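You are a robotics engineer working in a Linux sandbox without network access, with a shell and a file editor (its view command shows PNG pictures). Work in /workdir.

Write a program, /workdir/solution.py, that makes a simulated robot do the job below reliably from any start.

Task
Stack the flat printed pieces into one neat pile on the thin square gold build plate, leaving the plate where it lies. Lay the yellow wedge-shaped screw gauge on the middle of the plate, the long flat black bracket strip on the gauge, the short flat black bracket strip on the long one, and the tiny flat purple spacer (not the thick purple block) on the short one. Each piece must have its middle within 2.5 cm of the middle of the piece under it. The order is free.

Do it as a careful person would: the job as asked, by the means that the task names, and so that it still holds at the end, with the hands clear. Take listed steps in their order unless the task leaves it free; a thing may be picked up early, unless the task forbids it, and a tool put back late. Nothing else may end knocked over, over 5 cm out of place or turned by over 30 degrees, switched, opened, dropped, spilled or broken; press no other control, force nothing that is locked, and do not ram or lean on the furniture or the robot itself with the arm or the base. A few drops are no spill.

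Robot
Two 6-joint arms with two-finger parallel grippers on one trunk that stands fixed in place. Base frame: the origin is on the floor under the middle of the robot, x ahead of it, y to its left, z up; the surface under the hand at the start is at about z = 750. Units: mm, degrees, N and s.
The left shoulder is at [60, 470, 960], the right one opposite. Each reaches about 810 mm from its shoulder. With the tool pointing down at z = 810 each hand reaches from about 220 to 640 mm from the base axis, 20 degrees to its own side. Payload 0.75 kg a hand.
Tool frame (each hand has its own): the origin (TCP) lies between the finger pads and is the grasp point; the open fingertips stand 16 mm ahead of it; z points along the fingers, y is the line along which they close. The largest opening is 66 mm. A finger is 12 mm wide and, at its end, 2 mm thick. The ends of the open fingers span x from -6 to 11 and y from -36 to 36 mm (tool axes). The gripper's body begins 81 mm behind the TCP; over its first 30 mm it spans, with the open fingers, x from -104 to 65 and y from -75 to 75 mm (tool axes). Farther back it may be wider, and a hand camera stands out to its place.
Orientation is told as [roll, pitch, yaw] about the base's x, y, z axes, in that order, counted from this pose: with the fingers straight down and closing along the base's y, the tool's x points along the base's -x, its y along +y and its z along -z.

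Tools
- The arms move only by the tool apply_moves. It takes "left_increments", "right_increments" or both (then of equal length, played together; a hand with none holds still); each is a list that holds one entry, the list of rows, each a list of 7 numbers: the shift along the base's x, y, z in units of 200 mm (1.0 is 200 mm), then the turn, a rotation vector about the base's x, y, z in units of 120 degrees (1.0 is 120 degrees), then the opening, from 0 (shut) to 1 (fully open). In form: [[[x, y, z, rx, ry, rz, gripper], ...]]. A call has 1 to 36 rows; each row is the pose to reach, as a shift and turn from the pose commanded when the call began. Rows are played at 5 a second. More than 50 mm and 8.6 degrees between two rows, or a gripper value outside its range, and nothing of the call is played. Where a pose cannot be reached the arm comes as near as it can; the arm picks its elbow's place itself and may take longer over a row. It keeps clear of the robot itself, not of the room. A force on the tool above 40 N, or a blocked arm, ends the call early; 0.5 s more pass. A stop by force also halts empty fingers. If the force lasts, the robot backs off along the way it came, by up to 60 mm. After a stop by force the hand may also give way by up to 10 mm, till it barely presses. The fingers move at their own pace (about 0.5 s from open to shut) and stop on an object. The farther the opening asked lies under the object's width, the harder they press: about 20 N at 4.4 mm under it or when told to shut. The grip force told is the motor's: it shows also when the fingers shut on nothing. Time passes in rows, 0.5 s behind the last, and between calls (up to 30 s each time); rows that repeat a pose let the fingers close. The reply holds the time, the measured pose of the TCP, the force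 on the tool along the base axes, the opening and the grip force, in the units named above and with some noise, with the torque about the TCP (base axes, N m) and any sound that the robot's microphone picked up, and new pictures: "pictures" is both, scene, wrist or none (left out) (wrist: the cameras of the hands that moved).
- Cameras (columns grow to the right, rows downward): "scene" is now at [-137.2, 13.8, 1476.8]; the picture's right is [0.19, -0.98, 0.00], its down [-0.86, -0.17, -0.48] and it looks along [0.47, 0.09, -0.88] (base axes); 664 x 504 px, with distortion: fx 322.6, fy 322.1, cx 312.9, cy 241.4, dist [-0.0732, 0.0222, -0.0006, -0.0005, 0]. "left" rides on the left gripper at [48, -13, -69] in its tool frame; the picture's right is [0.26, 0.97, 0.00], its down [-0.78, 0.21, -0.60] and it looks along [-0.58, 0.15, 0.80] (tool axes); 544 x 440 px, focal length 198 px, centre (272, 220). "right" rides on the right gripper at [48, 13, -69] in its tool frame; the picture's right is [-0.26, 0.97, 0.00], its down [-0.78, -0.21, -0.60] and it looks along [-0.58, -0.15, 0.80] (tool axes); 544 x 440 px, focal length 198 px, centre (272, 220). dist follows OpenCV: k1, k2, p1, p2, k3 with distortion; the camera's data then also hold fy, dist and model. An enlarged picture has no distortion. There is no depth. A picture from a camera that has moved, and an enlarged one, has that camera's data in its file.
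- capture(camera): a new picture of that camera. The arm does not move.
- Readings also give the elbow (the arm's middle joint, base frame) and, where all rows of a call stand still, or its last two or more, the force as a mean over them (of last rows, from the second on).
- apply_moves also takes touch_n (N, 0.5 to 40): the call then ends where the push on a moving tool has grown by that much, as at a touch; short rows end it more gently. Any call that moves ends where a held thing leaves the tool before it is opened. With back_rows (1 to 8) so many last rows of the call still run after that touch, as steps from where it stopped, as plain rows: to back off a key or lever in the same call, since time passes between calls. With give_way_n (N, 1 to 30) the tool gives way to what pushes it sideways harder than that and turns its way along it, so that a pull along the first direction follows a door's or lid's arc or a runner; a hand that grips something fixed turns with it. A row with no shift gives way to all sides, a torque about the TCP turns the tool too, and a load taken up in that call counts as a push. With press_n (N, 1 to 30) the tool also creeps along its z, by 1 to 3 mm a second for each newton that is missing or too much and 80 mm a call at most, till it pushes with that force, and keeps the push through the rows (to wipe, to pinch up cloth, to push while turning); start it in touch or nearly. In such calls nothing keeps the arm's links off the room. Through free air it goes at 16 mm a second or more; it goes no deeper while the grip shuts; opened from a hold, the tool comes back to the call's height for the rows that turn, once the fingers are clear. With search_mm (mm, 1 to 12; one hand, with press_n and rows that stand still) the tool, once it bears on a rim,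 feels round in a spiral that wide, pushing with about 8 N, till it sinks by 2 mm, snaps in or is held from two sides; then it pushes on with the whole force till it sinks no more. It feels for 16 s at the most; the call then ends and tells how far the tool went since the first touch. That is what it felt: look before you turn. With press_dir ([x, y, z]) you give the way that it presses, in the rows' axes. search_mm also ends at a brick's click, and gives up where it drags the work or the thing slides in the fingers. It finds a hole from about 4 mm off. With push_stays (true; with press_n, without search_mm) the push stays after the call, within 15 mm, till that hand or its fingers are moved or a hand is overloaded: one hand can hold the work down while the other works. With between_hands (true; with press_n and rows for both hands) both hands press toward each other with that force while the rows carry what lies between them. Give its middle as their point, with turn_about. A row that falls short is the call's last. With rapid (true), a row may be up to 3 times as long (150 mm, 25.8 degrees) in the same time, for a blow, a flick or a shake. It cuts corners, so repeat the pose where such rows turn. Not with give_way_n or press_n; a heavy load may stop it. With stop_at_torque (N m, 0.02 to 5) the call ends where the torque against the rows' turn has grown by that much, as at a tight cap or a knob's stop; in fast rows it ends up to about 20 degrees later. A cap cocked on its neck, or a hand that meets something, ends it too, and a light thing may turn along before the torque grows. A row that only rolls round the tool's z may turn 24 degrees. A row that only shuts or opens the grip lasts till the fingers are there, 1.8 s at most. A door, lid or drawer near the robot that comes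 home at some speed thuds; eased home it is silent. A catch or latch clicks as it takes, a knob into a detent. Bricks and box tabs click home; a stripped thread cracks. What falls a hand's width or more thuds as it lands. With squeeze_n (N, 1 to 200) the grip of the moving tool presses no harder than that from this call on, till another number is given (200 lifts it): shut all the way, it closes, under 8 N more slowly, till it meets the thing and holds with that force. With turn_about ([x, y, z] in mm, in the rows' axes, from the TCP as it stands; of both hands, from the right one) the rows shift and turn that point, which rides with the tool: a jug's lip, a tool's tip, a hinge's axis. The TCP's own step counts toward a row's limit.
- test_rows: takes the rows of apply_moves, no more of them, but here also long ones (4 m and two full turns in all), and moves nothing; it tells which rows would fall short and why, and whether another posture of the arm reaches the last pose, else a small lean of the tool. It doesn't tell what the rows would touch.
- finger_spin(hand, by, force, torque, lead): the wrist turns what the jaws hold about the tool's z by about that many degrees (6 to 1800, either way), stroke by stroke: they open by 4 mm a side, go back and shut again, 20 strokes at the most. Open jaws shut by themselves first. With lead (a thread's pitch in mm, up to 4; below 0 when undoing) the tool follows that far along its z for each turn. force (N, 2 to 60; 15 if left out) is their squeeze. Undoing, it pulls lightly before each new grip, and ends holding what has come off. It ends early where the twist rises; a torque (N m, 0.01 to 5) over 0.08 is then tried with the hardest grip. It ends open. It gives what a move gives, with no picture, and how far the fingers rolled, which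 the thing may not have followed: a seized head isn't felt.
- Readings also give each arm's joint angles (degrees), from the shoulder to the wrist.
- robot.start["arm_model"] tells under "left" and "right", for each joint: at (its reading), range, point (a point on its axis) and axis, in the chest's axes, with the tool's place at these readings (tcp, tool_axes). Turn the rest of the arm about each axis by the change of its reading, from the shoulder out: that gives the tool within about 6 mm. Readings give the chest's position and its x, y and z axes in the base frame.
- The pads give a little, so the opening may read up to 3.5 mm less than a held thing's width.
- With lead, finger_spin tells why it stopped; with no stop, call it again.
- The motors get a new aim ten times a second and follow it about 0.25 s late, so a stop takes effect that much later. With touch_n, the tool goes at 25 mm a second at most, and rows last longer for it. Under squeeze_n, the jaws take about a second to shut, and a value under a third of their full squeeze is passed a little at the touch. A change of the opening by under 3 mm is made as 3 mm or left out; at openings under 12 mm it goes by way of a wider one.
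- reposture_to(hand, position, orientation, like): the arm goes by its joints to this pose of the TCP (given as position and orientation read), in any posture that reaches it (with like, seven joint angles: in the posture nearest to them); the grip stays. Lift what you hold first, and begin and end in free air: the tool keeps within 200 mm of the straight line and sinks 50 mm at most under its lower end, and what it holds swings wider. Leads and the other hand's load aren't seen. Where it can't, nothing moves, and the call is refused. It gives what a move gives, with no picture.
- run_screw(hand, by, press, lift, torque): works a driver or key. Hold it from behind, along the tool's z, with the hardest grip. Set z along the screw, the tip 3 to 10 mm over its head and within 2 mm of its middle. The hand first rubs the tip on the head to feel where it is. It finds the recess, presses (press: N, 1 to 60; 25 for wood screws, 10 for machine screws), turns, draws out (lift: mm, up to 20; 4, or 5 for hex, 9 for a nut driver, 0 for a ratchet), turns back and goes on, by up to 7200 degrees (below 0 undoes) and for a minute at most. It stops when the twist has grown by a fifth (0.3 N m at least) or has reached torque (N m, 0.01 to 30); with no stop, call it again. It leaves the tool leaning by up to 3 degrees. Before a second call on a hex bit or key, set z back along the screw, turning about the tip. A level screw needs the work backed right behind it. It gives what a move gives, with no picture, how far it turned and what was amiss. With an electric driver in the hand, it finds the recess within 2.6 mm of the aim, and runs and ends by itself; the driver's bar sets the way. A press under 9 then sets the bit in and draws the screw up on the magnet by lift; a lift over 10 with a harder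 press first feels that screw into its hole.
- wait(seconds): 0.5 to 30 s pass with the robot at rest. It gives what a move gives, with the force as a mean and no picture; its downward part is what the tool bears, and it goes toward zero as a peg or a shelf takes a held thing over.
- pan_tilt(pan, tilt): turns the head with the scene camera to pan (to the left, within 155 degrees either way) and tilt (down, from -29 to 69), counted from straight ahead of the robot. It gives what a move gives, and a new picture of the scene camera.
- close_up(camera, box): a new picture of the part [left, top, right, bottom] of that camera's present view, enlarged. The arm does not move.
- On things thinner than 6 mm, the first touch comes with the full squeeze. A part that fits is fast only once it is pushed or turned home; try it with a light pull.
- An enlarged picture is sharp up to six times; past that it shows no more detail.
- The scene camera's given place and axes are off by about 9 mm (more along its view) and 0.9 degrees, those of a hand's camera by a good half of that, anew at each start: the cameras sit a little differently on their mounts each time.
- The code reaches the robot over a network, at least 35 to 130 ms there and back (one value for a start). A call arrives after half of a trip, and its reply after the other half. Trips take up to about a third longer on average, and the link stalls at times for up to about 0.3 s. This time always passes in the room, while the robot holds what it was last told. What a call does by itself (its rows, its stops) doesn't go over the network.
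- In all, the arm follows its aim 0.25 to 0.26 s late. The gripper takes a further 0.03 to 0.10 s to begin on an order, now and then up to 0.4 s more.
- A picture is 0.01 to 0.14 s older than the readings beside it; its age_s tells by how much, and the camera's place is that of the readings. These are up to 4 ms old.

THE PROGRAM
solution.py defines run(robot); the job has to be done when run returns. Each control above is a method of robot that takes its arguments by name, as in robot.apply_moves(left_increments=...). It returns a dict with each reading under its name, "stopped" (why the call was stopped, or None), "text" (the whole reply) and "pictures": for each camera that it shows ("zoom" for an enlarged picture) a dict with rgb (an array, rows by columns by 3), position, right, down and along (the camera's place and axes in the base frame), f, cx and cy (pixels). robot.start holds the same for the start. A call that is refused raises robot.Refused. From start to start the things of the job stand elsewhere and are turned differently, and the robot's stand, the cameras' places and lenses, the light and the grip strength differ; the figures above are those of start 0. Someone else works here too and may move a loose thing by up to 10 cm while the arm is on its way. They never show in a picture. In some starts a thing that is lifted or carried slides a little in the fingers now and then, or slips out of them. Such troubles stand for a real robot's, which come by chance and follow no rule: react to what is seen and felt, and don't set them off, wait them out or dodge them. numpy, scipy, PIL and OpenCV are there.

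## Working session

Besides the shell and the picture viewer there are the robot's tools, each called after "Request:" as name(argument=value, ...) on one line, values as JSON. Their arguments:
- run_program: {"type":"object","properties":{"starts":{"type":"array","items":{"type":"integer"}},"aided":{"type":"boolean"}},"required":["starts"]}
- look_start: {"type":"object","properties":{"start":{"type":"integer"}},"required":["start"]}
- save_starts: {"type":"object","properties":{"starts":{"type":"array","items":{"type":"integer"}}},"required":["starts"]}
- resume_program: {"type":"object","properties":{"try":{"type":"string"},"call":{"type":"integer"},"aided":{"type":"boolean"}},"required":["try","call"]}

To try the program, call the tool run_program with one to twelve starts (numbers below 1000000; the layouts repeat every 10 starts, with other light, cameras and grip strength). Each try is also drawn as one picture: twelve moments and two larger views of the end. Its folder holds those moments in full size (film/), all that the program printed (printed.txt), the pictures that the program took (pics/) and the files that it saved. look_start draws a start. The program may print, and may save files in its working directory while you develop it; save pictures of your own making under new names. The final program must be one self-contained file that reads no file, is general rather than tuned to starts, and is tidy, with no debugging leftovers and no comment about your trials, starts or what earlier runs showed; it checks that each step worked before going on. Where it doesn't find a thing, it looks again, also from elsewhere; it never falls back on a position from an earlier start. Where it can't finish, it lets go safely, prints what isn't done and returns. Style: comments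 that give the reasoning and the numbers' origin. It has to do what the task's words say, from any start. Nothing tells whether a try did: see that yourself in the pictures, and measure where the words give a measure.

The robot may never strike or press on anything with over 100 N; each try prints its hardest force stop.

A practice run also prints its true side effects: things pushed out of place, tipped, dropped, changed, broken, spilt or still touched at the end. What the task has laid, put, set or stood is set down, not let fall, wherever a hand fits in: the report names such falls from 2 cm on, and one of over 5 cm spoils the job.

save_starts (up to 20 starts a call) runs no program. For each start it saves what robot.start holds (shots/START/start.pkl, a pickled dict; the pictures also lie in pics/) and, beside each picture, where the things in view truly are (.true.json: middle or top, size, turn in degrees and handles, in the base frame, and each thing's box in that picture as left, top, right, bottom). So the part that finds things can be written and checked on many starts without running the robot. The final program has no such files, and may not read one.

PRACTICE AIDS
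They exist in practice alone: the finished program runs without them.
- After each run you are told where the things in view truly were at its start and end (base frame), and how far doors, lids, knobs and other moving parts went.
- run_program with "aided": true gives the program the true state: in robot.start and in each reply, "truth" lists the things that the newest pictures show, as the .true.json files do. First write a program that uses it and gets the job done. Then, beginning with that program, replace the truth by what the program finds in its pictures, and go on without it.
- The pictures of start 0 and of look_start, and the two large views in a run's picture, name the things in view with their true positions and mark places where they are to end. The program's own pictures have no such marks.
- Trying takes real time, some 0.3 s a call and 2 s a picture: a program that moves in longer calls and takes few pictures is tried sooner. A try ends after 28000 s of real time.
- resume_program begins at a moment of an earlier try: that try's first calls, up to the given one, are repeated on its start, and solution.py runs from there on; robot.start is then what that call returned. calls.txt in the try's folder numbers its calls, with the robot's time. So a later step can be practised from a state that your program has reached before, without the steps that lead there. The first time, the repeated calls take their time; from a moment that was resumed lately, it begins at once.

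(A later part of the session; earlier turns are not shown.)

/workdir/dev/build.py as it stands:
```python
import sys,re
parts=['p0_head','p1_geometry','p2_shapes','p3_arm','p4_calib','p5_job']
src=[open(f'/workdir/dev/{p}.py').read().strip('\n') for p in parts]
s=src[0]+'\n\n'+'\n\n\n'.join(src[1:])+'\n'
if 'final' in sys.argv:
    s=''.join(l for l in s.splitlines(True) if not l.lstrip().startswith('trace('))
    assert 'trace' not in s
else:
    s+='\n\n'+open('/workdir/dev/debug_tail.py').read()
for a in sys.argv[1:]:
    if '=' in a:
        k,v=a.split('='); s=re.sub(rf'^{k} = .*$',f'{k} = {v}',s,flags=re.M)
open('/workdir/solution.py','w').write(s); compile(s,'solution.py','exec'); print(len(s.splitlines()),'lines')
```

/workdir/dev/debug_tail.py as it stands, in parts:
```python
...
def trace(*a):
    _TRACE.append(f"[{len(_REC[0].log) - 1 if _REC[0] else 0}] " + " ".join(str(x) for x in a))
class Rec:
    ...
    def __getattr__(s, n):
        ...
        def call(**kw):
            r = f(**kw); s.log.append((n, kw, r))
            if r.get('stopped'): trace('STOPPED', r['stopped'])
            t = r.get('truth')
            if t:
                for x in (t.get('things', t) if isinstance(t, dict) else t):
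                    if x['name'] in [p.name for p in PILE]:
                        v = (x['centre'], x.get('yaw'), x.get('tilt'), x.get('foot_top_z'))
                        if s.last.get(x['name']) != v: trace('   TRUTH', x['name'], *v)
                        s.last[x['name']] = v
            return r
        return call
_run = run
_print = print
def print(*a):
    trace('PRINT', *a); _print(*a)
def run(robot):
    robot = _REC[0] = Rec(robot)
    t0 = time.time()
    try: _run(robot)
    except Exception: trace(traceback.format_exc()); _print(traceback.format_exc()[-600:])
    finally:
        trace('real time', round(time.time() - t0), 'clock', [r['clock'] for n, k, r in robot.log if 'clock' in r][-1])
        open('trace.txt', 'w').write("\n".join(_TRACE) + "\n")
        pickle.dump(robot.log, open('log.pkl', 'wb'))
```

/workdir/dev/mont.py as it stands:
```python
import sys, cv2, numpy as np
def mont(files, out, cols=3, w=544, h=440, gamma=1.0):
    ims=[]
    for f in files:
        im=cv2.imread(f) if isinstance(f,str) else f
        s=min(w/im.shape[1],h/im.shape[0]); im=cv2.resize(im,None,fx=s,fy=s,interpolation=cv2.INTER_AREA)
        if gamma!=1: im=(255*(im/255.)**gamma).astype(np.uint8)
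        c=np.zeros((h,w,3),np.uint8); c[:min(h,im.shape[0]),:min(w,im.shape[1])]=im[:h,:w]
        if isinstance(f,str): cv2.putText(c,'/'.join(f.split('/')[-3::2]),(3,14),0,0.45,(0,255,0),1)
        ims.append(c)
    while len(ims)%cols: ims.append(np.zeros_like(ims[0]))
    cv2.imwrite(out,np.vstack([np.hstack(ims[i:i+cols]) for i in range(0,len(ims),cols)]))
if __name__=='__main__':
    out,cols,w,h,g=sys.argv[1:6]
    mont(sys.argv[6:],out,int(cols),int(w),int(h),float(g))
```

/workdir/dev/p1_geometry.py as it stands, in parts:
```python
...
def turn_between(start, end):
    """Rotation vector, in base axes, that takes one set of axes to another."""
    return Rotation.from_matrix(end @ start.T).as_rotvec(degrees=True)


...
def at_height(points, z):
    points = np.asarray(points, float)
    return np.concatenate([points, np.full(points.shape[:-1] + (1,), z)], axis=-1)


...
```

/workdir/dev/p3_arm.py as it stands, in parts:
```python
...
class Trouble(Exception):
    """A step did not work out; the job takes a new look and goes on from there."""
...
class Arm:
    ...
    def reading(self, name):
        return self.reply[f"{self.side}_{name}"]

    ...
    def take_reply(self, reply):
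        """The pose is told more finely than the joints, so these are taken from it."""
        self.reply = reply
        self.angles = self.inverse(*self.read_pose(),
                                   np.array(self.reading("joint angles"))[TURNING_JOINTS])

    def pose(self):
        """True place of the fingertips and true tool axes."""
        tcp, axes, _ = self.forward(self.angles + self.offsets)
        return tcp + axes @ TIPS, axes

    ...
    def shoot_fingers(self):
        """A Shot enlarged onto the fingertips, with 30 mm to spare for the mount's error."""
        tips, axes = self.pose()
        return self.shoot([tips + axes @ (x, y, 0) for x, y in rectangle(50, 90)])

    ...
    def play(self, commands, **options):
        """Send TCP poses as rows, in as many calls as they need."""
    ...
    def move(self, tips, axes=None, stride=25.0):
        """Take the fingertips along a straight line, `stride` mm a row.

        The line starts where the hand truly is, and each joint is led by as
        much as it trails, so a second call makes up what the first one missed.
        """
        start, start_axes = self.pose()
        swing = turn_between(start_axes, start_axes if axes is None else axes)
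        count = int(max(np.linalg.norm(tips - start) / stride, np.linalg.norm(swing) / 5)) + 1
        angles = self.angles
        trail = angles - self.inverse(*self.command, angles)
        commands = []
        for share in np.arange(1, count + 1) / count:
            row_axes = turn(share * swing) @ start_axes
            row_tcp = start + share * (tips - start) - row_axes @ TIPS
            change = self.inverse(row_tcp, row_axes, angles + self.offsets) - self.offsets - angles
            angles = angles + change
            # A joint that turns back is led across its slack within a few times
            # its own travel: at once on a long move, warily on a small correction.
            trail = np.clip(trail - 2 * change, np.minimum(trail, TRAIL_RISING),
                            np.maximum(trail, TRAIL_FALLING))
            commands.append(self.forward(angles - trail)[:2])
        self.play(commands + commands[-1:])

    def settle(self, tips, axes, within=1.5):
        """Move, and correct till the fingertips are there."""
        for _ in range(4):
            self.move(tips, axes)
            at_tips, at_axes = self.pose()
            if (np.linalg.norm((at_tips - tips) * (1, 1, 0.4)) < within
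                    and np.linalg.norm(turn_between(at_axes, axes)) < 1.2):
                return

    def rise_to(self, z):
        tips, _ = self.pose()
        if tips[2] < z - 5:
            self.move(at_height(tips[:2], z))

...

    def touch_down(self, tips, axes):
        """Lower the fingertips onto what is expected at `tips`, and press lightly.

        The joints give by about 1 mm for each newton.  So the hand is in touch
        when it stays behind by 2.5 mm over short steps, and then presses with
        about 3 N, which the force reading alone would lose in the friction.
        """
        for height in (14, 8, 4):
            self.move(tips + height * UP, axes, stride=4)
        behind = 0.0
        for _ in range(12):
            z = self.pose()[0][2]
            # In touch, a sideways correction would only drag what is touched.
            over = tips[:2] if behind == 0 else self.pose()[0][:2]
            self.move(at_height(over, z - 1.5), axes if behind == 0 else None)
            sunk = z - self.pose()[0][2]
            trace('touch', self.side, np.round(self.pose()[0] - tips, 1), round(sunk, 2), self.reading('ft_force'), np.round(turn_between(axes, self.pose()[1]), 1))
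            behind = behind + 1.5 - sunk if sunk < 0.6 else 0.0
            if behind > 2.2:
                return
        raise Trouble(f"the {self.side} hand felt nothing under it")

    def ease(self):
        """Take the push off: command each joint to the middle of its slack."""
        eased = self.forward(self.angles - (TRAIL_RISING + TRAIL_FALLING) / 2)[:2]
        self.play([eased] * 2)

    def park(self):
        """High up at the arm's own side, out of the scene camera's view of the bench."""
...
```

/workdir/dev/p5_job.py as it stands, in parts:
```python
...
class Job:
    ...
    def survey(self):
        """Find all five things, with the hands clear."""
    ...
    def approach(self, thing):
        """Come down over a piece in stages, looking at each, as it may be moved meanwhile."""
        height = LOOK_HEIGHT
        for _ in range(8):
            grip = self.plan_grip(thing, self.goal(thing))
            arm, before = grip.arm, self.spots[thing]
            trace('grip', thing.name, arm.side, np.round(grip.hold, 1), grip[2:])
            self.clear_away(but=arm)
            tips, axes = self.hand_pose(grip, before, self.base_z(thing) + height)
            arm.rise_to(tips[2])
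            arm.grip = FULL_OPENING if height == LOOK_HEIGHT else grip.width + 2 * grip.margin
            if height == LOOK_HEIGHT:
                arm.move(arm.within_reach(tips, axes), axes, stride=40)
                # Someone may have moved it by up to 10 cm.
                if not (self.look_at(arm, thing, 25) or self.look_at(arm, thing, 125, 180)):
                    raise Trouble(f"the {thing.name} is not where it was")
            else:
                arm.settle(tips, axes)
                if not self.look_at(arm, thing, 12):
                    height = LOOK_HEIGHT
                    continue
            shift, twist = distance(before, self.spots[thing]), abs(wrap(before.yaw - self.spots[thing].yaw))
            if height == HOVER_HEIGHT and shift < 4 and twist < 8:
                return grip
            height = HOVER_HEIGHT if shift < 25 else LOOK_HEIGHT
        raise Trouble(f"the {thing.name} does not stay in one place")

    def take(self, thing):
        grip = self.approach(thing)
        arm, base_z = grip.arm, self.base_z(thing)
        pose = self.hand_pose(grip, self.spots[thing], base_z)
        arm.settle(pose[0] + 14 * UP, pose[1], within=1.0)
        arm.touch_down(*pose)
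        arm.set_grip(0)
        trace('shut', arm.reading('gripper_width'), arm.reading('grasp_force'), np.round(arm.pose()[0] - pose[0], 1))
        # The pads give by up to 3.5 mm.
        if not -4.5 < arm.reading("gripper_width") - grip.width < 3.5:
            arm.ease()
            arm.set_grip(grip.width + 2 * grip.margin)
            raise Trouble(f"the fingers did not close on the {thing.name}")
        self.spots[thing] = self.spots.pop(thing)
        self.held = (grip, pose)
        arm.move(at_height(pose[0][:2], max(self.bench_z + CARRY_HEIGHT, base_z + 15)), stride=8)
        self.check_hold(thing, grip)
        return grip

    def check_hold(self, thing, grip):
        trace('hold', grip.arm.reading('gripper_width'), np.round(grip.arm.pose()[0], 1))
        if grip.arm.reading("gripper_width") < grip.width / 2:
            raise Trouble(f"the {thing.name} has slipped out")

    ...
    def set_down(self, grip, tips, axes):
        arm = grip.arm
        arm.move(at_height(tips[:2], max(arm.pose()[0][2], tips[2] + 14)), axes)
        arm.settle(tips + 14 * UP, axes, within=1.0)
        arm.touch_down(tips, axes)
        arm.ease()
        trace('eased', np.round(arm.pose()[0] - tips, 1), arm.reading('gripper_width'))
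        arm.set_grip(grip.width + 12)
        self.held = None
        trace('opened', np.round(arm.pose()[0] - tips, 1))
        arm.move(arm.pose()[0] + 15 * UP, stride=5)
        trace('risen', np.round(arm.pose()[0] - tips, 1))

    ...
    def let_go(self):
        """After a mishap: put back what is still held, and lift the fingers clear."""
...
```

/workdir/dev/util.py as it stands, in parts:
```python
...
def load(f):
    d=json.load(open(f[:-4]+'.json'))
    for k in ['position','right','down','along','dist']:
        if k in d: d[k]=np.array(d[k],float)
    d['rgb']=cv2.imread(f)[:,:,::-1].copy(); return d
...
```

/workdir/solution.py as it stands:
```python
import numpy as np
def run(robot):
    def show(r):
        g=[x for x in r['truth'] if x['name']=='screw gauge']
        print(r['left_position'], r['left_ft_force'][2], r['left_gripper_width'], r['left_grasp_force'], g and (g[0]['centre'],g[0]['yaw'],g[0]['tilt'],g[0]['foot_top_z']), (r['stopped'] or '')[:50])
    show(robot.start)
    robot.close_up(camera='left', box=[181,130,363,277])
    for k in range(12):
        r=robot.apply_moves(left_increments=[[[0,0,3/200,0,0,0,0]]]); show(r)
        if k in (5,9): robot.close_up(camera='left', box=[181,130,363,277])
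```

View /workdir/dev/m.png

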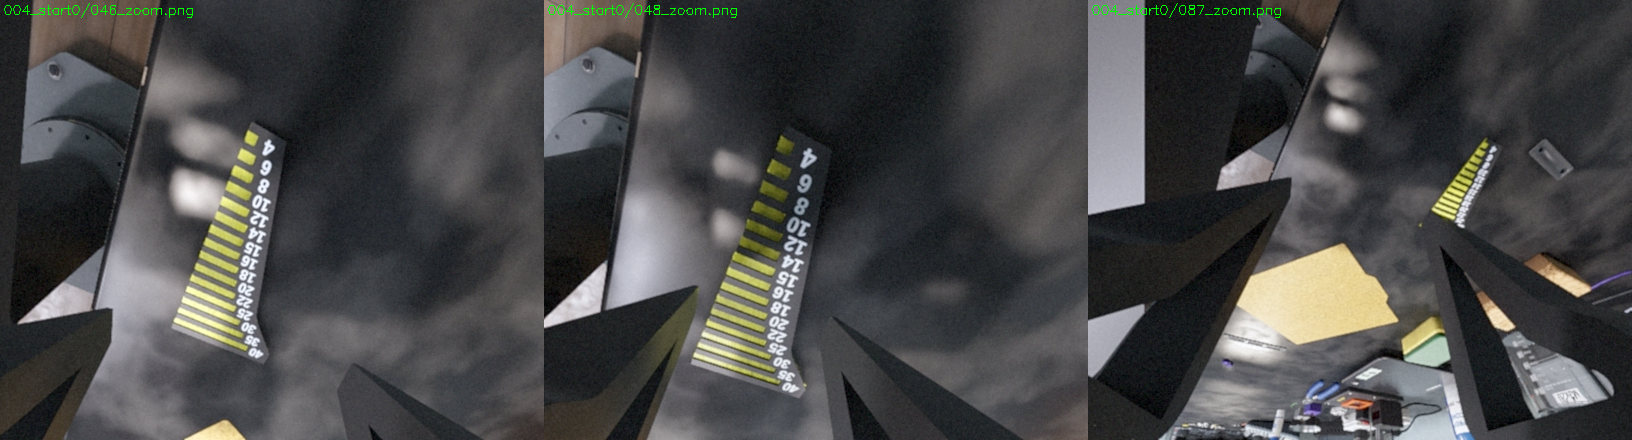

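Request:
resume_program(try="004_start0", call=54, aided=true)

```text
start 0: the program ran to its end; ended at 100 s after 15 calls; force stops 0; side effects: none; picture: runs/005_start0/film.png
truly, at the start (base frame, mm): screw gauge middle [270.0, 208.0, 751.0], turned -90.0 degrees; gold build plate middle [323.0, -11.0, 751.0], turned 148.0 degrees; long flat bracket middle [283.0, -177.0, 751.0], turned 0.0 degrees; short flat bracket middle [390.0, 284.0, 751.0], turned 0.0 degrees; purple spacer middle [260.0, -290.0, 753.0], turned -50.0 degrees; sanding block middle [520.0, 170.0, 765.0], turned -86.0 degrees; kitchen scale tare button middle [511.0, -208.0, 769.0], slid to -0.0 (shut 0.0, open 2.0); brass brush middle [547.0, 320.0, 756.0], turned -5.0 degrees; sponge middle [520.0, 20.0, 766.0]; kitchen scale middle [595.0, -150.0, 759.0], turned -88.0 degrees; pliers middle [487.0, -372.0, 758.0], turned -86.0 degrees; short hex key middle [663.0, 218.0, 751.0], turned -102.0 degrees; press handle middle [621.0, -370.0, 954.0], slid to -0.0 (shut 0.0, open 58.0); lab beaker middle [670.0, 90.0, 797.0], turned -90.0 degrees; iron's lead middle [669.0, -326.0, 972.0]; long hex key middle [709.0, 264.0, 751.0], turned -65.0 degrees
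truly, at the end (base frame, mm): screw gauge middle [267.0, 214.0, 751.0], turned -86.0 degrees; gold build plate middle [323.0, -11.0, 751.0], turned 148.0 degrees; long flat bracket middle [283.0, -177.0, 751.0], turned 0.0 degrees; short flat bracket middle [390.0, 284.0, 751.0], turned 0.0 degrees; purple spacer middle [260.0, -290.0, 753.0], turned -50.0 degrees; sanding block middle [520.0, 170.0, 765.0], turned -86.0 degrees; pliers middle [487.0, -372.0, 758.0], turned -86.0 degrees; brass brush middle [547.0, 320.0, 756.0], turned -5.0 degrees; press handle middle [621.0, -370.0, 954.0], slid to -0.0 (shut 0.0, open 58.0); sponge middle [520.0, 20.0, 766.0]; printed block middle [550.0, -510.0, 760.0], turned -90.0 degrees; kitchen scale tare button middle [511.0, -208.0, 769.0], slid to -0.0 (shut 0.0, open 2.0); glue stick middle [495.0, -640.0, 798.0], turned -90.0 degrees; iron's lead middle [669.0, -326.0, 972.0]; printed block middle [550.0, -590.0, 760.0], turned -90.0 degrees; short hex key middle [663.0, 218.0, 751.0], turned -102.0 degrees
truly, parts that move: kitchen scale tare button slides from 0 (shut) to 2 (open) mm: -0 at the start, -0 to -0 on the way, -0 at the end; press handle slides from 0 (shut) to 58 (open) mm: -0 at the start, -0 to -0 on the way, -0 at the end; insert press switch turns from -12 (shut) to 12 (open) degrees: -12 at the start, -12 to -12 on the way, -12 at the end
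[263.1, 213.1, 766.7] 16.8 28.8 20.4 ([272.0, 208.0, 752.0], -89.0, 0, [750.0, 753.0]) 
[263.1, 213.1, 766.7] 7.8 28.8 20.0 ([272.0, 208.0, 752.0], -89.0, 0, [750.0, 753.0]) 
[262.6, 213.5, 766.7] 0.5 28.8 20.1 ([272.0, 209.0, 752.0], -89.0, 0, [750.0, 754.0]) 
[261.0, 215.2, 767.1] -1.5 28.8 20.2 ([270.0, 211.0, 752.0], -89.0, 1, [750.0, 754.0]) 
[259.5, 216.9, 767.2] -6.4 28.8 20.0 ([268.0, 213.0, 752.0], -89.0, 1, [750.0, 754.0]) 
[258.4, 217.8, 768.2] -9.8 28.8 19.7 ([268.0, 214.0, 753.0], -89.0, 1, [751.0, 755.0]) 
[258.2, 217.9, 771.7] -10.2 15.6 0.1 ([267.0, 214.0, 751.0], -86.0, 0, [750.0, 753.0]) 
[256.7, 218.8, 771.8] 1.1 0.0 15.9 ([267.0, 214.0, 751.0], -86.0, 0, [750.0, 753.0]) stopped in row 1 (left hand): the held thing left 
[256.6, 218.8, 771.7] -3.8 0.0 15.4 ([267.0, 214.0, 751.0], -86.0, 0, [750.0, 753.0]) 
[255.6, 220.2, 771.9] -8.4 0.0 15.6 ([267.0, 214.0, 751.0], -86.0, 0, [750.0, 753.0]) 
[255.0, 220.7, 774.3] -10.0 0.0 15.1 ([267.0, 214.0, 751.0], -86.0, 0, [750.0, 753.0]) 
[254.8, 220.6, 777.5] -8.7 0.0 15.5 ([267.0, 214.0, 751.0], -86.0, 0, [750.0, 753.0]) 
[254.4, 221.0, 779.2] -10.3 0.0 15.2 ([267.0, 214.0, 751.0], -86.0, 0, [750.0, 753.0])
```

```bash
cd /workdir; ls runs/005_start0/pics | grep zoom.png; cd dev; python3 mont.py m.png 3 544 440 0.6 $(ls ../runs/005_start0/pics/*zoom.png | tail -3)
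```

```text
067_zoom.png
074_zoom.png
080_zoom.png
```

View /workdir/dev/m.png

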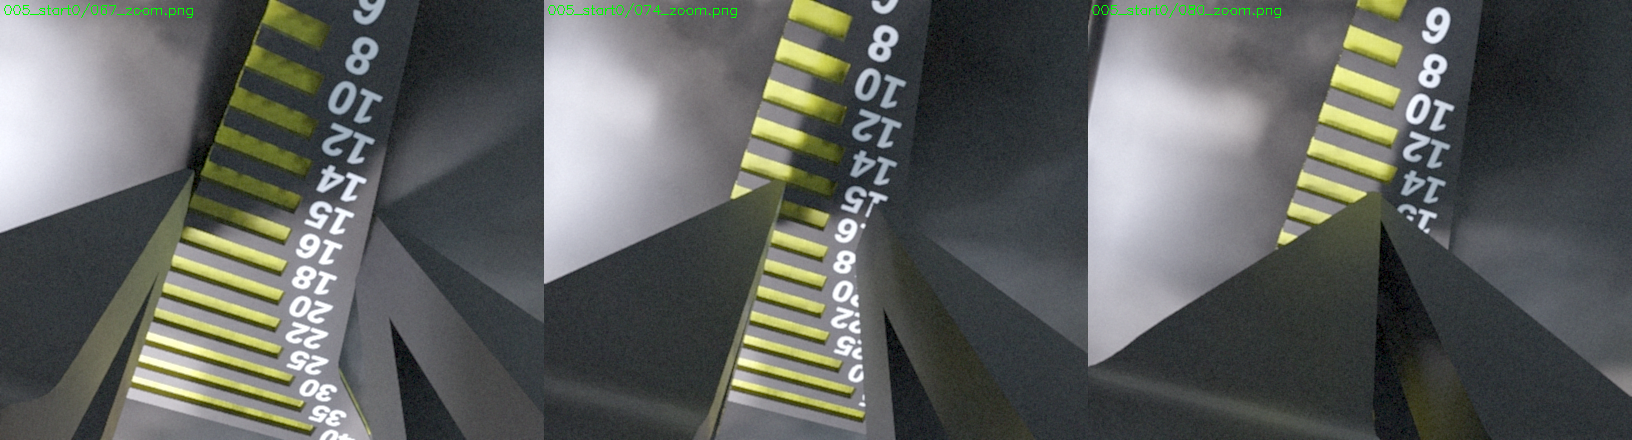

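```bash
cd /workdir/dev; python3 - <<'E'
s=open('p3_arm.py').read()
old=s[s.index('    def settle('):s.index('    def rise_to(')]
s=s.replace(old,'')
old=s[s.index('    def touch_down('):s.index('    def ease(')]
new='''    def touch_down(self, tips, axes):
        """Lower the fingertips onto what is expected at `tips`, and press lightly.

        On the way down no joint has to turn back, so each step can make up
        the last one's sideways miss.  The hand is in touch when it stops
        sinking and the force has grown by 2.5 N over the friction's share, or,
        as a stretched arm gives by 1 mm for each newton, when it stays 3 mm behind.
        """
        for height in (14, 9, 5):
            if self.pose()[0][2] > tips[2] + height + 1:
                self.move(tips + height * UP, axes, stride=5)
                trace('down', np.round(self.pose()[0] - tips, 1), self.reading('ft_force'))
        behind, friction = 0.0, self.reading("ft_force")[2]
        for _ in range(16):
            at_tips, _ = self.pose()
            # In touch, a sideways correction would only drag what is touched.
            self.move(at_height((at_tips if behind else tips)[:2], at_tips[2] - 1), None if behind else axes)
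            sunk, force = at_tips[2] - self.pose()[0][2], self.reading("ft_force")[2]
            trace('touch', self.side, np.round(self.pose()[0] - tips, 1), round(sunk, 2), self.reading('ft_force'), np.round(turn_between(axes, self.pose()[1]), 1))
            if sunk > 0.5:
                behind, friction = 0.0, max(friction, force) if sunk > 0.8 else friction
                continue
            behind += 1 - sunk
            if behind > 2.7 or behind > 1.5 and force > friction + 2.5:
                return
        raise Trouble(f"the {self.side} hand felt nothing under it")

'''
s=s.replace(old,new)
s=s.replace('''        self.play(commands + commands[-1:])
''','''        before = self.angles
        self.play(commands + commands[-1:])
        trace('   J', self.side[0], count, 'want', np.round(angles - before, 2), 'got', np.round(self.angles - before, 2), 'trail', np.round(self.angles - (angles - trail), 2))
''')
open('p3_arm.py','w').write(s)
s=open('p5_job.py').read()
s=s.replace("                arm.settle(tips, axes)\n","                arm.move(tips, axes, stride=15)\n")
s=s.replace("        arm.settle(pose[0] + 14 * UP, pose[1], within=1.0)\n","")
s=s.replace("        arm.settle(tips + 14 * UP, axes, within=1.0)\n","")
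open('p5_job.py','w').write(s)
s=open('debug_tail.py').read()
s=s.replace('''            r = f(**kw); s.log.append((n, kw, r))
''','''            j = _JOB[0]
            if j: _SNAP[len(s.log) - 1] = dict(arms=[(a.offsets, a.mount, a.command, a.grip) for a in j.arms], bench_z=j.bench_z, scene_mount=j.scene_mount, calibrated=j.calibrated, spots={t.name: tuple(p) for t, p in j.spots.items()})
            r = f(**kw); s.log.append((n, kw, r))
''')
s=s.replace('''_run = run
''','''RESUME = None
EXPERIMENT = None
_JOB = [None]; _SNAP = {}
_init = Job.__init__
def _job_init(job, robot):
    if RESUME:
        log = pickle.load(open(f'/workdir/runs/{RESUME[0]}/log.pkl', 'rb')); st = pickle.load(open(f'/workdir/runs/{RESUME[0]}/snap.pkl', 'rb'))[RESUME[1]]
        now = robot.start; robot.start = log[0][2]; robot.log[0] = log[0]
    _init(job, robot); _JOB[0] = job
    if RESUME:
        last = [r for n, k, r in log[:RESUME[1] + 1] if 'clock' in r][-1]
        for a, v in zip(job.arms, st['arms']):
            a.offsets, a.mount, a.command, a.grip = v; a.take_reply(now if 'clock' in now else last)
        job.bench_z, job.scene_mount, job.calibrated = st['bench_z'], st['scene_mount'], st['calibrated']
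        names = {t.name: t for t in PILE}; job.spots = {names[n]: Spot(*p) for n, p in st['spots'].items()}
Job.__init__ = _job_init
_run = run
if EXPERIMENT: exec(open(f'/workdir/dev/{EXPERIMENT}.py').read())
''')
s=s.replace("        pickle.dump(robot.log, open('log.pkl', 'wb'))\n","        pickle.dump(robot.log, open('log.pkl', 'wb')); pickle.dump(_SNAP, open('snap.pkl', 'wb'))\n")
open('debug_tail.py','w').write(s)
E
cat > e1.py <<'E'
def _run(robot):
    job=Job(robot); job.survey()
    for k in range(6):
        try:
            grip=job.take(GAUGE); arm=grip.arm
            arm.shoot_fingers()
            arm.move(arm.pose()[0]+(30,-30,0)); job.check_hold(GAUGE,grip)
            job.let_go()
            print('ok',k)
        except Trouble as t:
            print(k,t); job.let_go(); job.survey()
E
python3 build.py "EXPERIMENT='e1'"
```

```text
1339 lines
```

Request:
run_program(starts=[0,3], aided=true)

```text
start 0: the program ran to its end; ended at 294 s after 238 calls; force stops 0; side effects: none; picture: runs/006_start0/film.png
truly, at the start (base frame, mm): screw gauge middle [270.0, 208.0, 751.0], turned -90.0 degrees; gold build plate middle [323.0, -11.0, 751.0], turned 148.0 degrees; long flat bracket middle [283.0, -177.0, 751.0], turned 0.0 degrees; short flat bracket middle [390.0, 284.0, 751.0], turned 0.0 degrees; purple spacer middle [260.0, -290.0, 753.0], turned -50.0 degrees; sanding block middle [520.0, 170.0, 765.0], turned -86.0 degrees; kitchen scale tare button middle [511.0, -208.0, 769.0], slid to -0.0 (shut 0.0, open 2.0); brass brush middle [547.0, 320.0, 756.0], turned -5.0 degrees; sponge middle [520.0, 20.0, 766.0]; kitchen scale middle [595.0, -150.0, 759.0], turned -88.0 degrees; pliers middle [487.0, -372.0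, 758.0], turned -86.0 degrees; short hex key middle [663.0, 218.0, 751.0], turned -102.0 degrees; press handle middle [621.0, -370.0, 954.0], slid to -0.0 (shut 0.0, open 58.0); lab beaker middle [670.0, 90.0, 797.0], turned -90.0 degrees; iron's lead middle [669.0, -326.0, 972.0]; long hex key middle [709.0, 264.0, 751.0], turned -65.0 degrees
truly, at the end (base frame, mm): screw gauge middle [263.0, 214.0, 751.0], turned -89.0 degrees; gold build plate middle [323.0, -11.0, 751.0], turned 148.0 degrees; long flat bracket middle [283.0, -177.0, 751.0], turned 0.0 degrees; short flat bracket middle [390.0, 284.0, 751.0], turned 0.0 degrees; purple spacer middle [260.0, -290.0, 753.0], turned -50.0 degrees; sanding block middle [520.0, 170.0, 765.0], turned -86.0 degrees; pliers middle [487.0, -372.0, 758.0], turned -86.0 degrees; press handle middle [621.0, -370.0, 954.0], slid to -0.0 (shut 0.0, open 58.0); brass brush middle [547.0, 320.0, 756.0], turned -5.0 degrees; sponge middle [520.0, 20.0, 766.0]; printed block middle [550.0, -510.0, 760.0], turned -90.0 degrees; kitchen scale tare button middle [511.0, -208.0, 769.0], slid to -0.0 (shut 0.0, open 2.0); glue stick middle [495.0, -640.0, 798.0], turned -90.0 degrees; iron's lead middle [669.0, -326.0, 972.0]; printed block middle [550.0, -590.0, 760.0], turned -90.0 degrees; short hex key middle [663.0, 218.0, 751.0], turned -102.0 degrees
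truly, parts that move: kitchen scale tare button slides from 0 (shut) to 2 (open) mm: -0 at the start, -0 to -0 on the way, -0 at the end; press handle slides from 0 (shut) to 58 (open) mm: -0 at the start, -0 to -0 on the way, -0 at the end; insert press switch turns from -12 (shut) to 12 (open) degrees: -12 at the start, -12 to -12 on the way, -12 at the end
ok 0
ok 1
ok 2
ok 3
ok 4
ok 5

start 3: the program ran to its end; ended at 317 s after 251 calls; force stops 0; side effects: none; picture: runs/006_start3/film.png
truly, at the start (base frame, mm): screw gauge middle [283.0, 203.0, 751.0], turned -90.0 degrees; gold build plate middle [296.0, -8.0, 751.0], turned 76.0 degrees; long flat bracket middle [387.0, -284.0, 751.0], turned 0.0 degrees; short flat bracket middle [403.0, 194.0, 751.0], turned 0.0 degrees; purple spacer middle [315.0, -231.0, 753.0], turned -173.0 degrees; sanding block middle [520.0, 170.0, 765.0], turned -86.0 degrees; kitchen scale tare button middle [511.0, -208.0, 769.0], slid to -0.0 (shut 0.0, open 2.0); sponge middle [520.0, 20.0, 766.0]; brass brush middle [547.0, 320.0, 756.0], turned -5.0 degrees; filament end middle [609.0, 244.0, 752.0], turned -96.0 degrees; pliers middle [487.0, -372.0, 758.0], turned -86.0 degrees; kitchen scale middle [595.0, -150.0, 759.0], turned -88.0 degrees; press handle middle [621.0, -370.0, 954.0], slid to -0.0 (shut 0.0, open 58.0); lab beaker middle [670.0, 90.0, 797.0], turned -90.0 degrees; short hex key middle [663.0, 218.0, 751.0], turned -102.0 degrees; iron's lead middle [669.0, -326.0, 972.0]
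truly, at the end (base frame, mm): screw gauge middle [284.0, 210.0, 751.0], turned -86.0 degrees; gold build plate middle [296.0, -8.0, 751.0], turned 76.0 degrees; long flat bracket middle [387.0, -284.0, 751.0], turned 0.0 degrees; short flat bracket middle [403.0, 194.0, 751.0], turned 0.0 degrees; purple spacer middle [315.0, -231.0, 753.0], turned -173.0 degrees; sanding block middle [520.0, 170.0, 765.0], turned -86.0 degrees; pliers middle [487.0, -372.0, 758.0], turned -86.0 degrees; brass brush middle [547.0, 320.0, 756.0], turned -5.0 degrees; sponge middle [520.0, 20.0, 766.0]; press handle middle [621.0, -370.0, 954.0], slid to -0.0 (shut 0.0, open 58.0); printed block middle [550.0, -510.0, 760.0], turned -90.0 degrees; iron's lead middle [669.0, -326.0, 972.0]; glue stick middle [495.0, -640.0, 798.0], turned -90.0 degrees; short hex key middle [663.0, 218.0, 751.0], turned -102.0 degrees; printed block middle [550.0, -590.0, 760.0], turned -90.0 degrees; lab beaker middle [670.0, 90.0, 797.0], turned -90.0 degrees
truly, parts that move: kitchen scale tare button slides from 0 (shut) to 2 (open) mm: -0 at the start, -0 to -0 on the way, -0 at the end; press handle slides from 0 (shut) to 58 (open) mm: -0 at the start, -0 to -0 on the way, -0 at the end; insert press switch turns from -12 (shut) to 12 (open) degrees: -12 at the start, -12 to -12 on the way, -12 at the end
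ok 0
ok 1
2 the left arm was stopped: stopped in row 5 (left hand): the held thing left the tool; the commanded pose is now the measured one
ok 3
ok 4
ok 5
```

```bash
cd /workdir; grep -v "   J" runs/006_start3/trace.txt | grep -v "grip screw" | sed 's/np.float64//g; s/array//g' | cut -c1-150 | sed -n 6,125p
```

```text
[18] mount [ 2.9  7.  -4.3 -0.1 -0.  -0.2] [[64, 64], [64, 64]]
[32] mount [-1.4 -0.6 -4.3  0.1 -0.  -0. ] [[64, 64], [64, 64]]
[37] calib 0 [297.1  -6.8 -13.8 749.2  -2.   -1.5   2.1   1.   -0.7   0. ] [[0, 178, 16, 0, 65, 14, 64, 64, 148, 118, 103, 57, 64, 64, 140, 111, 131, 
[37]    left [ 0.3   0.5   0.25 -2.84 -1.51  0.82] [ 2.9  7.5 -5.3  0.3  0.2 -0.1]
[37]    right [-0.77  0.29 -0.56  1.45  0.05  0.44] [-1.3 -0.9 -4.3 -0.1 -0.1 -0.1]
[37] again gold build plate 12 [297.1  -6.8 -13.8] 749.2 -> (([298.3,  -7. , -13.6]), (0.69))
[37] anywhere screw gauge (([277.2, 196.9, -88.9]), (0.62))
[37] anywhere long flat bracket (([ 394.8, -283.3,    0.4]), (0.93))
[37] anywhere short flat bracket (([406.4, 194.9,   0.5]), (0.9))
[37] anywhere purple spacer (([ 322.1, -230.8,    7.1]), 0.91)
[39] again screw gauge 25 [277.2 196.9 -88.9] 749.2 -> (([276.5, 203.7, -89.1]), (0.81))
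[41] again screw gauge 12 [276.5 203.7 -89.1] 749.2 -> (([275.6, 204.2, -88.8]), (0.9))
[42] down [-1.1 -0.1 14.5] [2.9, -1.5, 5.4]
[43] down [-0.5  2.2  8.3] [-4.4, 6.2, 5.8]
[44] down [-1.8 -1.9  4.8] [-7.7, 8.1, 6.6]
[45] touch left [ 1.6 -2.8  4.4] 0.34 [2.1, -4.0, 5.4] [-0.7 -0.3 -0.2]
[46] touch left [ 1.4 -2.6  3.8] 0.6 [1.8, -4.1, 4.9] [-0.8 -0.3 -0.2]
[47] touch left [-2.2  4.1  3.3] 0.59 [-4.7, 4.6, 3.6] [0.9 0.8 0.1]
[48] touch left [0.5 1.9 2. ] 1.27 [-1.7, 3.7, 5.7] [0.4 0.1 0.2]
[49] touch left [-0.9 -0.3 -0. ] 2.01 [1.7, -1.5, 4.2] [0.1 0.1 0.2]
[50] touch left [ 0.2 -1.  -0.6] 0.53 [-0.5, -0.3, 5.2] [-0.4  0.1 -0.4]
[51] touch left [ 0.1  0.2 -1.5] 0.97 [1.3, -2.0, 4.5] [-0.1  0.1 -0.1]
[52] touch left [ 0.4  0.3 -1.6] 0.09 [1.1, -0.2, 6.7] [-0.1 -0.   0.2]
[53] touch left [ 0.5  0.3 -1.6] 0.0 [0.6, 0.5, 10.2] [-0.1 -0.   0.2]
[54]    TRUTH screw gauge [283.0, 202.0, 752.0] -91.0 1 [750.0, 754.0]
[54] shut 28.5 24.0 [-0.9 -0.4 -1.7]
[55]    TRUTH screw gauge [285.0, 206.0, 784.0] -91.0 1 [782.0, 787.0]
[55] hold 28.5 [276.7 207.4 780.3]
[56]    TRUTH screw gauge [285.0, 206.0, 785.0] -91.0 1 [782.0, 787.0]
[57]    TRUTH screw gauge [317.0, 179.0, 789.0] -91.0 1 [786.0, 791.0]
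[57] hold 28.5 [308.7 181.1 784.5]
[58]    TRUTH screw gauge [286.0, 200.0, 792.0] -90.0 1 [789.0, 794.0]
[59]    TRUTH screw gauge [284.0, 200.0, 771.0] -90.0 1 [769.0, 774.0]
[59] down [ 0.7 -2.2 18. ] [2.9, -2.0, 6.7]
[60]    TRUTH screw gauge [283.0, 202.0, 763.0] -91.0 1 [761.0, 765.0]
[60] down [-1.  -0.2  9.6] [3.1, -2.1, 5.7]
[61]    TRUTH screw gauge [284.0, 202.0, 758.0] -91.0 0 [756.0, 760.0]
[61] down [ 0.2 -0.4  4.6] [-8.6, 9.2, 3.8]
[62]    TRUTH screw gauge [286.0, 202.0, 758.0] -90.0 0 [756.0, 760.0]
[62] touch left [ 1.8 -1.   4.1] 0.46 [1.1, -2.0, 6.1] [-0.3  0.3  0.2]
[63]    TRUTH screw gauge [286.0, 201.0, 757.0] -90.0 1 [755.0, 759.0]
[63] touch left [ 2.2 -1.3  3.6] 0.49 [0.0, -1.1, 5.2] [-0.5  0.2  0.2]
[64]    TRUTH screw gauge [286.0, 202.0, 756.0] -90.0 1 [754.0, 758.0]
[64] touch left [ 2.1 -0.9  3. ] 0.59 [-1.4, -1.9, 5.8] [-0.4  0.2  0.2]
[65]    TRUTH screw gauge [285.0, 204.0, 755.0] -90.0 1 [753.0, 757.0]
[65] touch left [1.6 1.2 1.6] 1.45 [4.1, -2.4, 4.9] [-0.3  0.   0.4]
[66]    TRUTH screw gauge [283.0, 203.0, 754.0] -91.0 1 [752.0, 756.0]
[66] touch left [-1.   0.6  0.8] 0.77 [-3.4, 4.0, 4.8] [ 0.1 -0.  -0.1]
[67]    TRUTH screw gauge [283.0, 202.0, 753.0] -91.0 0 [751.0, 754.0]
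[67] touch left [-0.5 -0.  -0.9] 1.73 [-7.8, 9.2, 4.0] [0.2 0.2 0.2]
[68]    TRUTH screw gauge [284.0, 201.0, 753.0] -91.0 0 [751.0, 754.0]
[68] touch left [ 0.4 -0.9 -1.1] 0.2 [0.1, -0.3, 5.3] [-0.1  0.1  0.2]
[69]    TRUTH screw gauge [284.0, 202.0, 752.0] -91.0 0 [750.0, 754.0]
[69] touch left [ 0.4 -0.9 -1.6] 0.5 [-1.7, 2.3, 8.7] [-0.1  0.1  0.2]
[70] touch left [ 0.5 -0.9 -1.7] 0.1 [-3.1, 1.7, 10.8] [-0.1  0.1  0.1]
[71]    TRUTH screw gauge [281.0, 204.0, 752.0] -91.0 1 [750.0, 754.0]
[71] eased [-2.3  1.3 -1.1] 28.5
[72]    TRUTH screw gauge [281.0, 204.0, 751.0] -91.0 0 [750.0, 753.0]
[72] opened [-2.4  1.2 -0.7]
[73] risen [-3.5  4.4 16.6]
[74] PRINT ok 0
[76] again screw gauge 25 [275.6 204.2 -88.8] 749.2 -> (([274.7, 204.4, -90.1]), (0.82))
[78] again screw gauge 12 [274.7 204.4 -90.1] 749.2 -> (([274. , 205. , -89.7]), (0.9))
[79] down [-0.9  1.  13.2] [-2.8, 3.7, 5.6]
[80] down [-0.7 -0.9  9.1] [-5.8, 6.2, 4.5]
[81] down [-0.2  0.1  5.5] [-5.4, 4.6, 5.9]
[82] touch left [ 0.3 -0.   4. ] 1.51 [-8.7, 8.8, 5.0] [-0.1  0.3  0.1]
[83] touch left [2.5 0.2 3.9] 0.11 [2.1, -0.8, 4.9] [ 0.  -0.4  0.2]
[84] touch left [ 2.5 -0.2  3.2] 0.7 [0.8, 0.3, 5.5] [ 0.  -0.4  0.1]
[85] touch left [-1.3 -2.1  2.2] 1.01 [0.5, -1.5, 5.2] [-0.5  0.4  0.3]
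[86] touch left [-0.2 -0.2  1.2] 1.03 [2.1, -2.0, 5.5] [ 0.   0.1 -0.1]
[87] touch left [-0.6 -0.1 -0.1] 1.29 [1.3, -1.4, 6.0] [ 0.   0.1 -0.1]
[88] touch left [-1.   0.6 -1. ] 0.9 [-2.8, 2.4, 4.6] [0.2 0.2 0.1]
[89] touch left [ 0.1 -0.4 -1.4] 0.39 [-0.5, -0.7, 8.7] [-0.2 -0.   0.1]
[90] touch left [ 0.2 -0.4 -1.5] 0.09 [-1.7, -0.1, 12.7] [-0.2 -0.1  0. ]
[91]    TRUTH screw gauge [280.0, 203.0, 752.0] -90.0 0 [750.0, 753.0]
[91] shut 28.8 24.0 [-1.6 -1.  -1.5]
[92]    TRUTH screw gauge [284.0, 208.0, 783.0] -90.0 1 [781.0, 785.0]
[92] hold 28.8 [275.9 209.3 779.3]
[94]    TRUTH screw gauge [317.0, 182.0, 787.0] -91.0 1 [784.0, 790.0]
[94] hold 28.8 [309.1 183.5 782.8]
[95]    TRUTH screw gauge [284.0, 201.0, 790.0] -89.0 1 [788.0, 792.0]
[96]    TRUTH screw gauge [280.0, 204.0, 770.0] -90.0 1 [768.0, 772.0]
[96] down [-1.8 -0.5 17.1] [2.8, -2.4, 5.8]
[97]    TRUTH screw gauge [283.0, 201.0, 762.0] -92.0 3 [758.0, 766.0]
[97] down [ 0.9 -0.7  8.7] [-5.2, 7.8, 4.8]
[98]    TRUTH screw gauge [281.0, 200.0, 759.0] -93.0 2 [755.0, 763.0]
[98] down [-1.6 -1.8  5.6] [-5.5, 5.1, 5.1]
[99]    TRUTH screw gauge [283.0, 201.0, 758.0] -93.0 2 [755.0, 762.0]
[99] touch left [ 0.6 -0.3  4.8] 0.82 [-2.9, 4.3, 5.5] [-0.1 -0.1 -0.1]
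[100]    TRUTH screw gauge [284.0, 202.0, 758.0] -92.0 2 [754.0, 761.0]
[100] touch left [1.5 0.5 4. ] 0.77 [-3.7, 5.1, 4.5] [ 0.2 -0.2  0.4]
[101]    TRUTH screw gauge [281.0, 200.0, 756.0] -93.0 2 [753.0, 760.0]
[101] touch left [-1.2 -1.5  3.2] 0.8 [0.4, 0.7, 6.4] [-0.4  0.4 -0.6]
[102]    TRUTH screw gauge [282.0, 200.0, 756.0] -93.0 3 [752.0, 760.0]
[102] touch left [ 0.1 -1.5  2.7] 0.57 [0.2, -0.7, 5.1] [-0.4  0.1 -0.1]
[103]    TRUTH screw gauge [283.0, 202.0, 755.0] -92.0 2 [752.0, 759.0]
[103] touch left [0.8 0.1 1.7] 0.93 [2.8, -2.6, 5.5] [ 0.1 -0.2  0.1]
[104]    TRUTH screw gauge [281.0, 201.0, 754.0] -92.0 2 [751.0, 758.0]
[104] touch left [-1.2 -0.8  0.7] 0.97 [2.4, -2.0, 6.3] [-0.2  0.3  0.1]
[105]    TRUTH screw gauge [282.0, 201.0, 754.0] -93.0 2 [750.0, 757.0]
[105] touch left [-0.4 -0.5 -0. ] 0.76 [-1.0, -0.4, 5.3] [-0.2  0.1 -0.2]
[106]    TRUTH screw gauge [282.0, 202.0, 753.0] -93.0 2 [750.0, 756.0]
[106] touch left [-0.6 -0.1 -0.5] 0.51 [-2.5, 1.7, 5.2] [-0.1  0.2 -0.2]
[107]    TRUTH screw gauge [282.0, 202.0, 752.0] -92.0 1 [750.0, 754.0]
[107] touch left [-0.3  0.6 -1.6] 1.06 [-0.5, 4.1, 10.7] [0.1 0.  0.3]
[108] touch left [-0.2  0.5 -1.6] 0.0 [-2.1, 4.0, 12.9] [ 0.1  0.  -0. ]
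[109] touch left [ 0.   0.2 -1.6] -0.01 [-3.1, 5.6, 14.0] [ 0.  -0.1 -0.1]
[110]    TRUTH screw gauge [279.0, 204.0, 752.0] -92.0 1 [750.0, 754.0]
[110] eased [-2.9  2.6 -1.1] 28.2
[111]    TRUTH screw gauge [279.0, 204.0, 751.0] -92.0 0 [750.0, 753.0]
[111] opened [-2.4  2.5 -0.8]
[112] risen [-5.2  6.1 16.5]
[113] PRINT ok 1
[115] again screw gauge 25 [274.  205.  -89.7] 749.2 -> (([272.9, 205.1, -91.5]), (0.84))
[117] again screw gauge 12 [272.9 205.1 -91.5] 749.2 -> (([271.7, 205.8, -91.2]), (0.89))
[118] down [-0.6 -0.5 14.2] [2.5, -2.9, 6.5]
[119] down [-1.7  0.9  8.6] [-4.4, 3.8, 5.5]
[120] down [-0.1  0.5  4.5] [-6.6, 8.8, 5.8]
[121] touch left [ 0.5 -1.6  3.3] 1.28 [-5.9, 6.2, 5.5] [-0.4  0.2 -0.3]
```

```bash
cd /workdir; grep -E "shut|hold|eased|opened|risen|real" runs/006_start0/trace.txt | cut -c1-150;  grep "   J" runs/006_start0/trace.txt | sed -n 14,40p | tr -s ' '
```

```text
[51] shut 29.1 20.1 [ 1.6 -0.6 -0.7]
[52] hold 29.1 [263.7 209.4 781.7]
[54] hold 29.1 [297.4 182.6 785.2]
[66] eased [-2.1  0.9 -0.3] 29.1
[67] opened [-2.4  1.6 -0.1]
[68] risen [-3.9  3.7 18.2]
[83] shut 30.0 19.9 [ 1.9 -3.  -0.6]
[84] hold 30.0 [259.9 210.9 782.8]
[86] hold 30.0 [290.8 187.2 786.1]
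[100] eased [-2.2 -0.  -0.2] 30.0
[101] opened [-2.1  0.7  0.2]
[102] risen [-3.3  2.1 19.2]
[119] shut 29.1 19.5 [-0.2 -0.1 -0.6]
[120] hold 29.1 [256.2 214.6 783.3]
[122] hold 29.1 [289.2 187.6 787.8]
[134] eased [ 0.1  0.4 -0.2] 29.1
[135] opened [0.2 1.  0. ]
[136] risen [-1.   2.3 19.4]
[151] shut 28.8 20.1 [ 0.3  0.5 -0.8]
[152] hold 28.8 [256.7 216.6 782.2]
[154] hold 28.8 [288.4 189.9 785.7]
[165] eased [-2.3  0.7 -0.3] 28.8
[166] opened [-3.8  1.8  0.2]
[167] risen [-4.4  4.  19.2]
[185] shut 28.2 20.2 [ 1.2  1.4 -0.6]
[186] hold 28.2 [253.5 214.1 782.8]
[188] hold 28.2 [286.1 185.8 788.7]
[201] eased [-0.5  0.1 -0.5] 28.2
[202] opened [-1.8  1.2 -0.4]
[203] risen [-2.5  3.  18.4]
[220] shut 29.7 20.1 [ 0.1 -2.3 -0.7]
[221] hold 29.7 [256.2 217.7 781.7]
[223] hold 29.7 [287.3 192.9 785.4]
[235] eased [-0.1 -0.3  0.5] 29.7
[236] opened [-1.1  0.5  0.4]
[237] risen [-1.   1.2 19.4]
[238] real time 546 clock 293.9
[40] J l 4 want [ 0.34 7.88 2.77 -1.34 -10.72 1.07] got [ 0.36 7.77 3.04 -0.64 -10.93 -0.04] trail [-0.83 -1.45 0.27 1.84 0.53 -2.11]
[42] J l 2 want [ 0.03 1.33 0.02 -0.7 -1.29 1.39] got [ 0.26 1.39 -0.1 -1.08 -0.92 1.49] trail [-0.6 -1.39 0.13 1.46 0.9 -2.01]
[43] J l 2 want [-0.23 0.77 0.17 0.38 -1.26 -0.1 ] got [-0.28 0.81 0.33 0.67 -1.35 0.31] trail [-0.17 -1.36 0.15 1.01 0.82 -1.41]
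[44] J l 1 want [ 0.05 0.64 -0.12 -0.3 -0.62 -0.41] got [-0.31 0.62 0.08 0.26 -0.92 -1.27] trail [-0.53 -1.38 0.58 1.57 0.51 -1.44]
[45] J l 1 want [ 0.35 0.27 -0.18 -0.56 0.04 0.86] got [ 0.05 0.05 -0.03 -0.15 -0.06 0.17] trail [-0.83 -1.6 0.75 1.98 0.34 -2.13]
[46] J l 1 want [ 0. 0.17 0.01 0. -0.18 -0. ] got [-0.05 0.1 0.05 0.09 -0.23 -0.14] trail [-0.88 -1.67 0.78 2.07 0.29 -2.26]
[47] J l 1 want [ 0.35 0.27 -0.2 -0.51 0.18 0.83] got [ 0.55 0.53 0.02 -1.22 0.72 1.59] trail [-0.69 -1.41 1. 1.36 0.48 -1.5 ]
[48] J l 1 want [-0.2 0.26 -0.2 0.71 -1.08 -0.77] got [-0.33 0.15 -0.05 2.15 -0.58 -2.14] trail [-0.43 -1.52 1.16 1.38 0.98 -1.34]
[49] J l 1 want [ 0.13 0.24 -0.16 -1.44 -0.64 1.37] got [-0.03 0.11 -0.1 -0.6 -0.65 0.55] trail [-0.59 -1.65 1.21 2.22 0.96 -2.17]
[50] J l 1 want [ 0. 0.17 0. 0. -0.17 -0. ] got [-0.03 -0.02 0.04 0.09 -0.11 -0. ] trail [-0.61 -1.84 1.25 2.29 1.02 -2.16]
[52] J l 4 want [ 0.14 -4.92 -0.05 -0.01 4.97 0.15] got [ 0.04 -5.43 -0.19 -0.18 5.6 0.53] trail [-0.71 0.48 0.92 1.31 0.43 -1.6 ]
[54] J l 2 want [-0.82 5.47 -9.78 0.02 4.31 -0.84] got [ -1.63 5.09 -10.07 0.23 5.25 -2.76] trail [-0.72 -0.98 0.63 1.49 0.74 -1.85]
[55] J l 2 want [ 1.77 -5.48 9.7 -0.16 -4.08 2.87] got [ 1.6 -6.03 9.55 -0.09 -3.91 2.47] trail [-0.88 0.45 -0.15 1.56 0.91 -2.24]
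[56] J l 5 want [ 0.17 3.92 0.59 -0.07 -3.97 0.4 ] got [ 0.11 3.05 1.12 0.05 -4.42 0.47] trail [-0.94 -1.47 0.38 1.67 0.47 -2.17]
[57] J l 2 want [ 0.06 1.7 -0.48 -0.12 -0.45 -0.07] got [ 0.14 1.7 -0.03 -0.12 -0.64 0.02] trail [-0.86 -1.47 1.05 1.67 0.27 -1.94]
[58] J l 1 want [-0.09 0.67 -0.41 0. -0.52 -0.09] got [-0. 0.69 -0.35 0.1 0.03 -0.38] trail [-0.61 -1.45 1.12 1.75 0.84 -2.07]
[59] J l 1 want [-0.08 0.2 -0.06 -0.09 -0.77 0.3 ] got [-0.17 0.3 -0.24 -0.06 -0.87 0.14] trail [-0.54 -1.35 0.94 1.78 0.74 -2.22]
[60] J l 1 want [ 0.09 0.08 0.19 -0.03 -0.08 0.15] got [ 0.05 -0.05 0.04 -0.39 -0.45 0.56] trail [-0.58 -1.47 0.42 1.42 0.38 -1.82]
[61] J l 1 want [-0. 0.17 0.01 -0. -0.18 0. ] got [ 0.01 0.19 -0.03 0.02 0.06 -0. ] trail [-0.56 -1.45 0.37 1.45 0.61 -1.82]
[62] J l 1 want [ 0.03 0.08 0.18 0.34 0.15 -0.4 ] got [-0.06 0.07 0.48 1.15 0.44 -0.99] trail [-0.65 -1.47 0.3 1.58 0.6 -1.61]
[63] J l 1 want [ 0.08 0.31 -0.29 -0.81 -0.6 0.59] got [ 0.04 0.26 -0.03 -0.7 -0.52 0.09] trail [-0.69 -1.52 0.86 1.7 0.68 -2.11]
[64] J l 1 want [ 0.05 0.3 -0.25 -0.11 -0.32 0.5 ] got [ 0. 0.12 -0.18 0.02 0.03 0.49] trail [-0.74 -1.69 0.94 1.83 1.03 -2.12]
[65] J l 1 want [ 0. 0.17 0. 0. -0.17 -0. ] got [-0.01 0.05 -0.06 0. 0.01 0.09] trail [-0.74 -1.82 0.86 1.83 1.21 -2.03]
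[68] J l 4 want [-0. -2.52 -0.14 -0.09 2.65 0.11] got [-0.01 -3.12 -0.06 -0.15 3.71 0.12] trail [-0.34 0.4 0.68 1.23 0.86 -1.5 ]
[69] J l 3 want [-0. -8.6 -2.02 -0.22 10.61 0.31] got [-0.12 -9.3 -1.89 -0.32 11.44 0.65] trail [-0.46 0.29 0.8 1.13 0.63 -1.16]
[70] J l 1 want [ 0.48 0.88 -0.41 -0.95 -1.81 0.71] got [-0.03 0.04 -0.47 -0.61 -1.35 0.19] trail [-0.97 -1.44 0.74 1.47 1.09 -1.68]
[72] J l 4 want [ 0.58 8.53 2.47 -0.35 -10.55 0.56] got [ 0.61 8.41 2.69 -0.24 -10.84 0.32] trail [-0.94 -1.56 0.23 1.58 0.8 -1.91]
```

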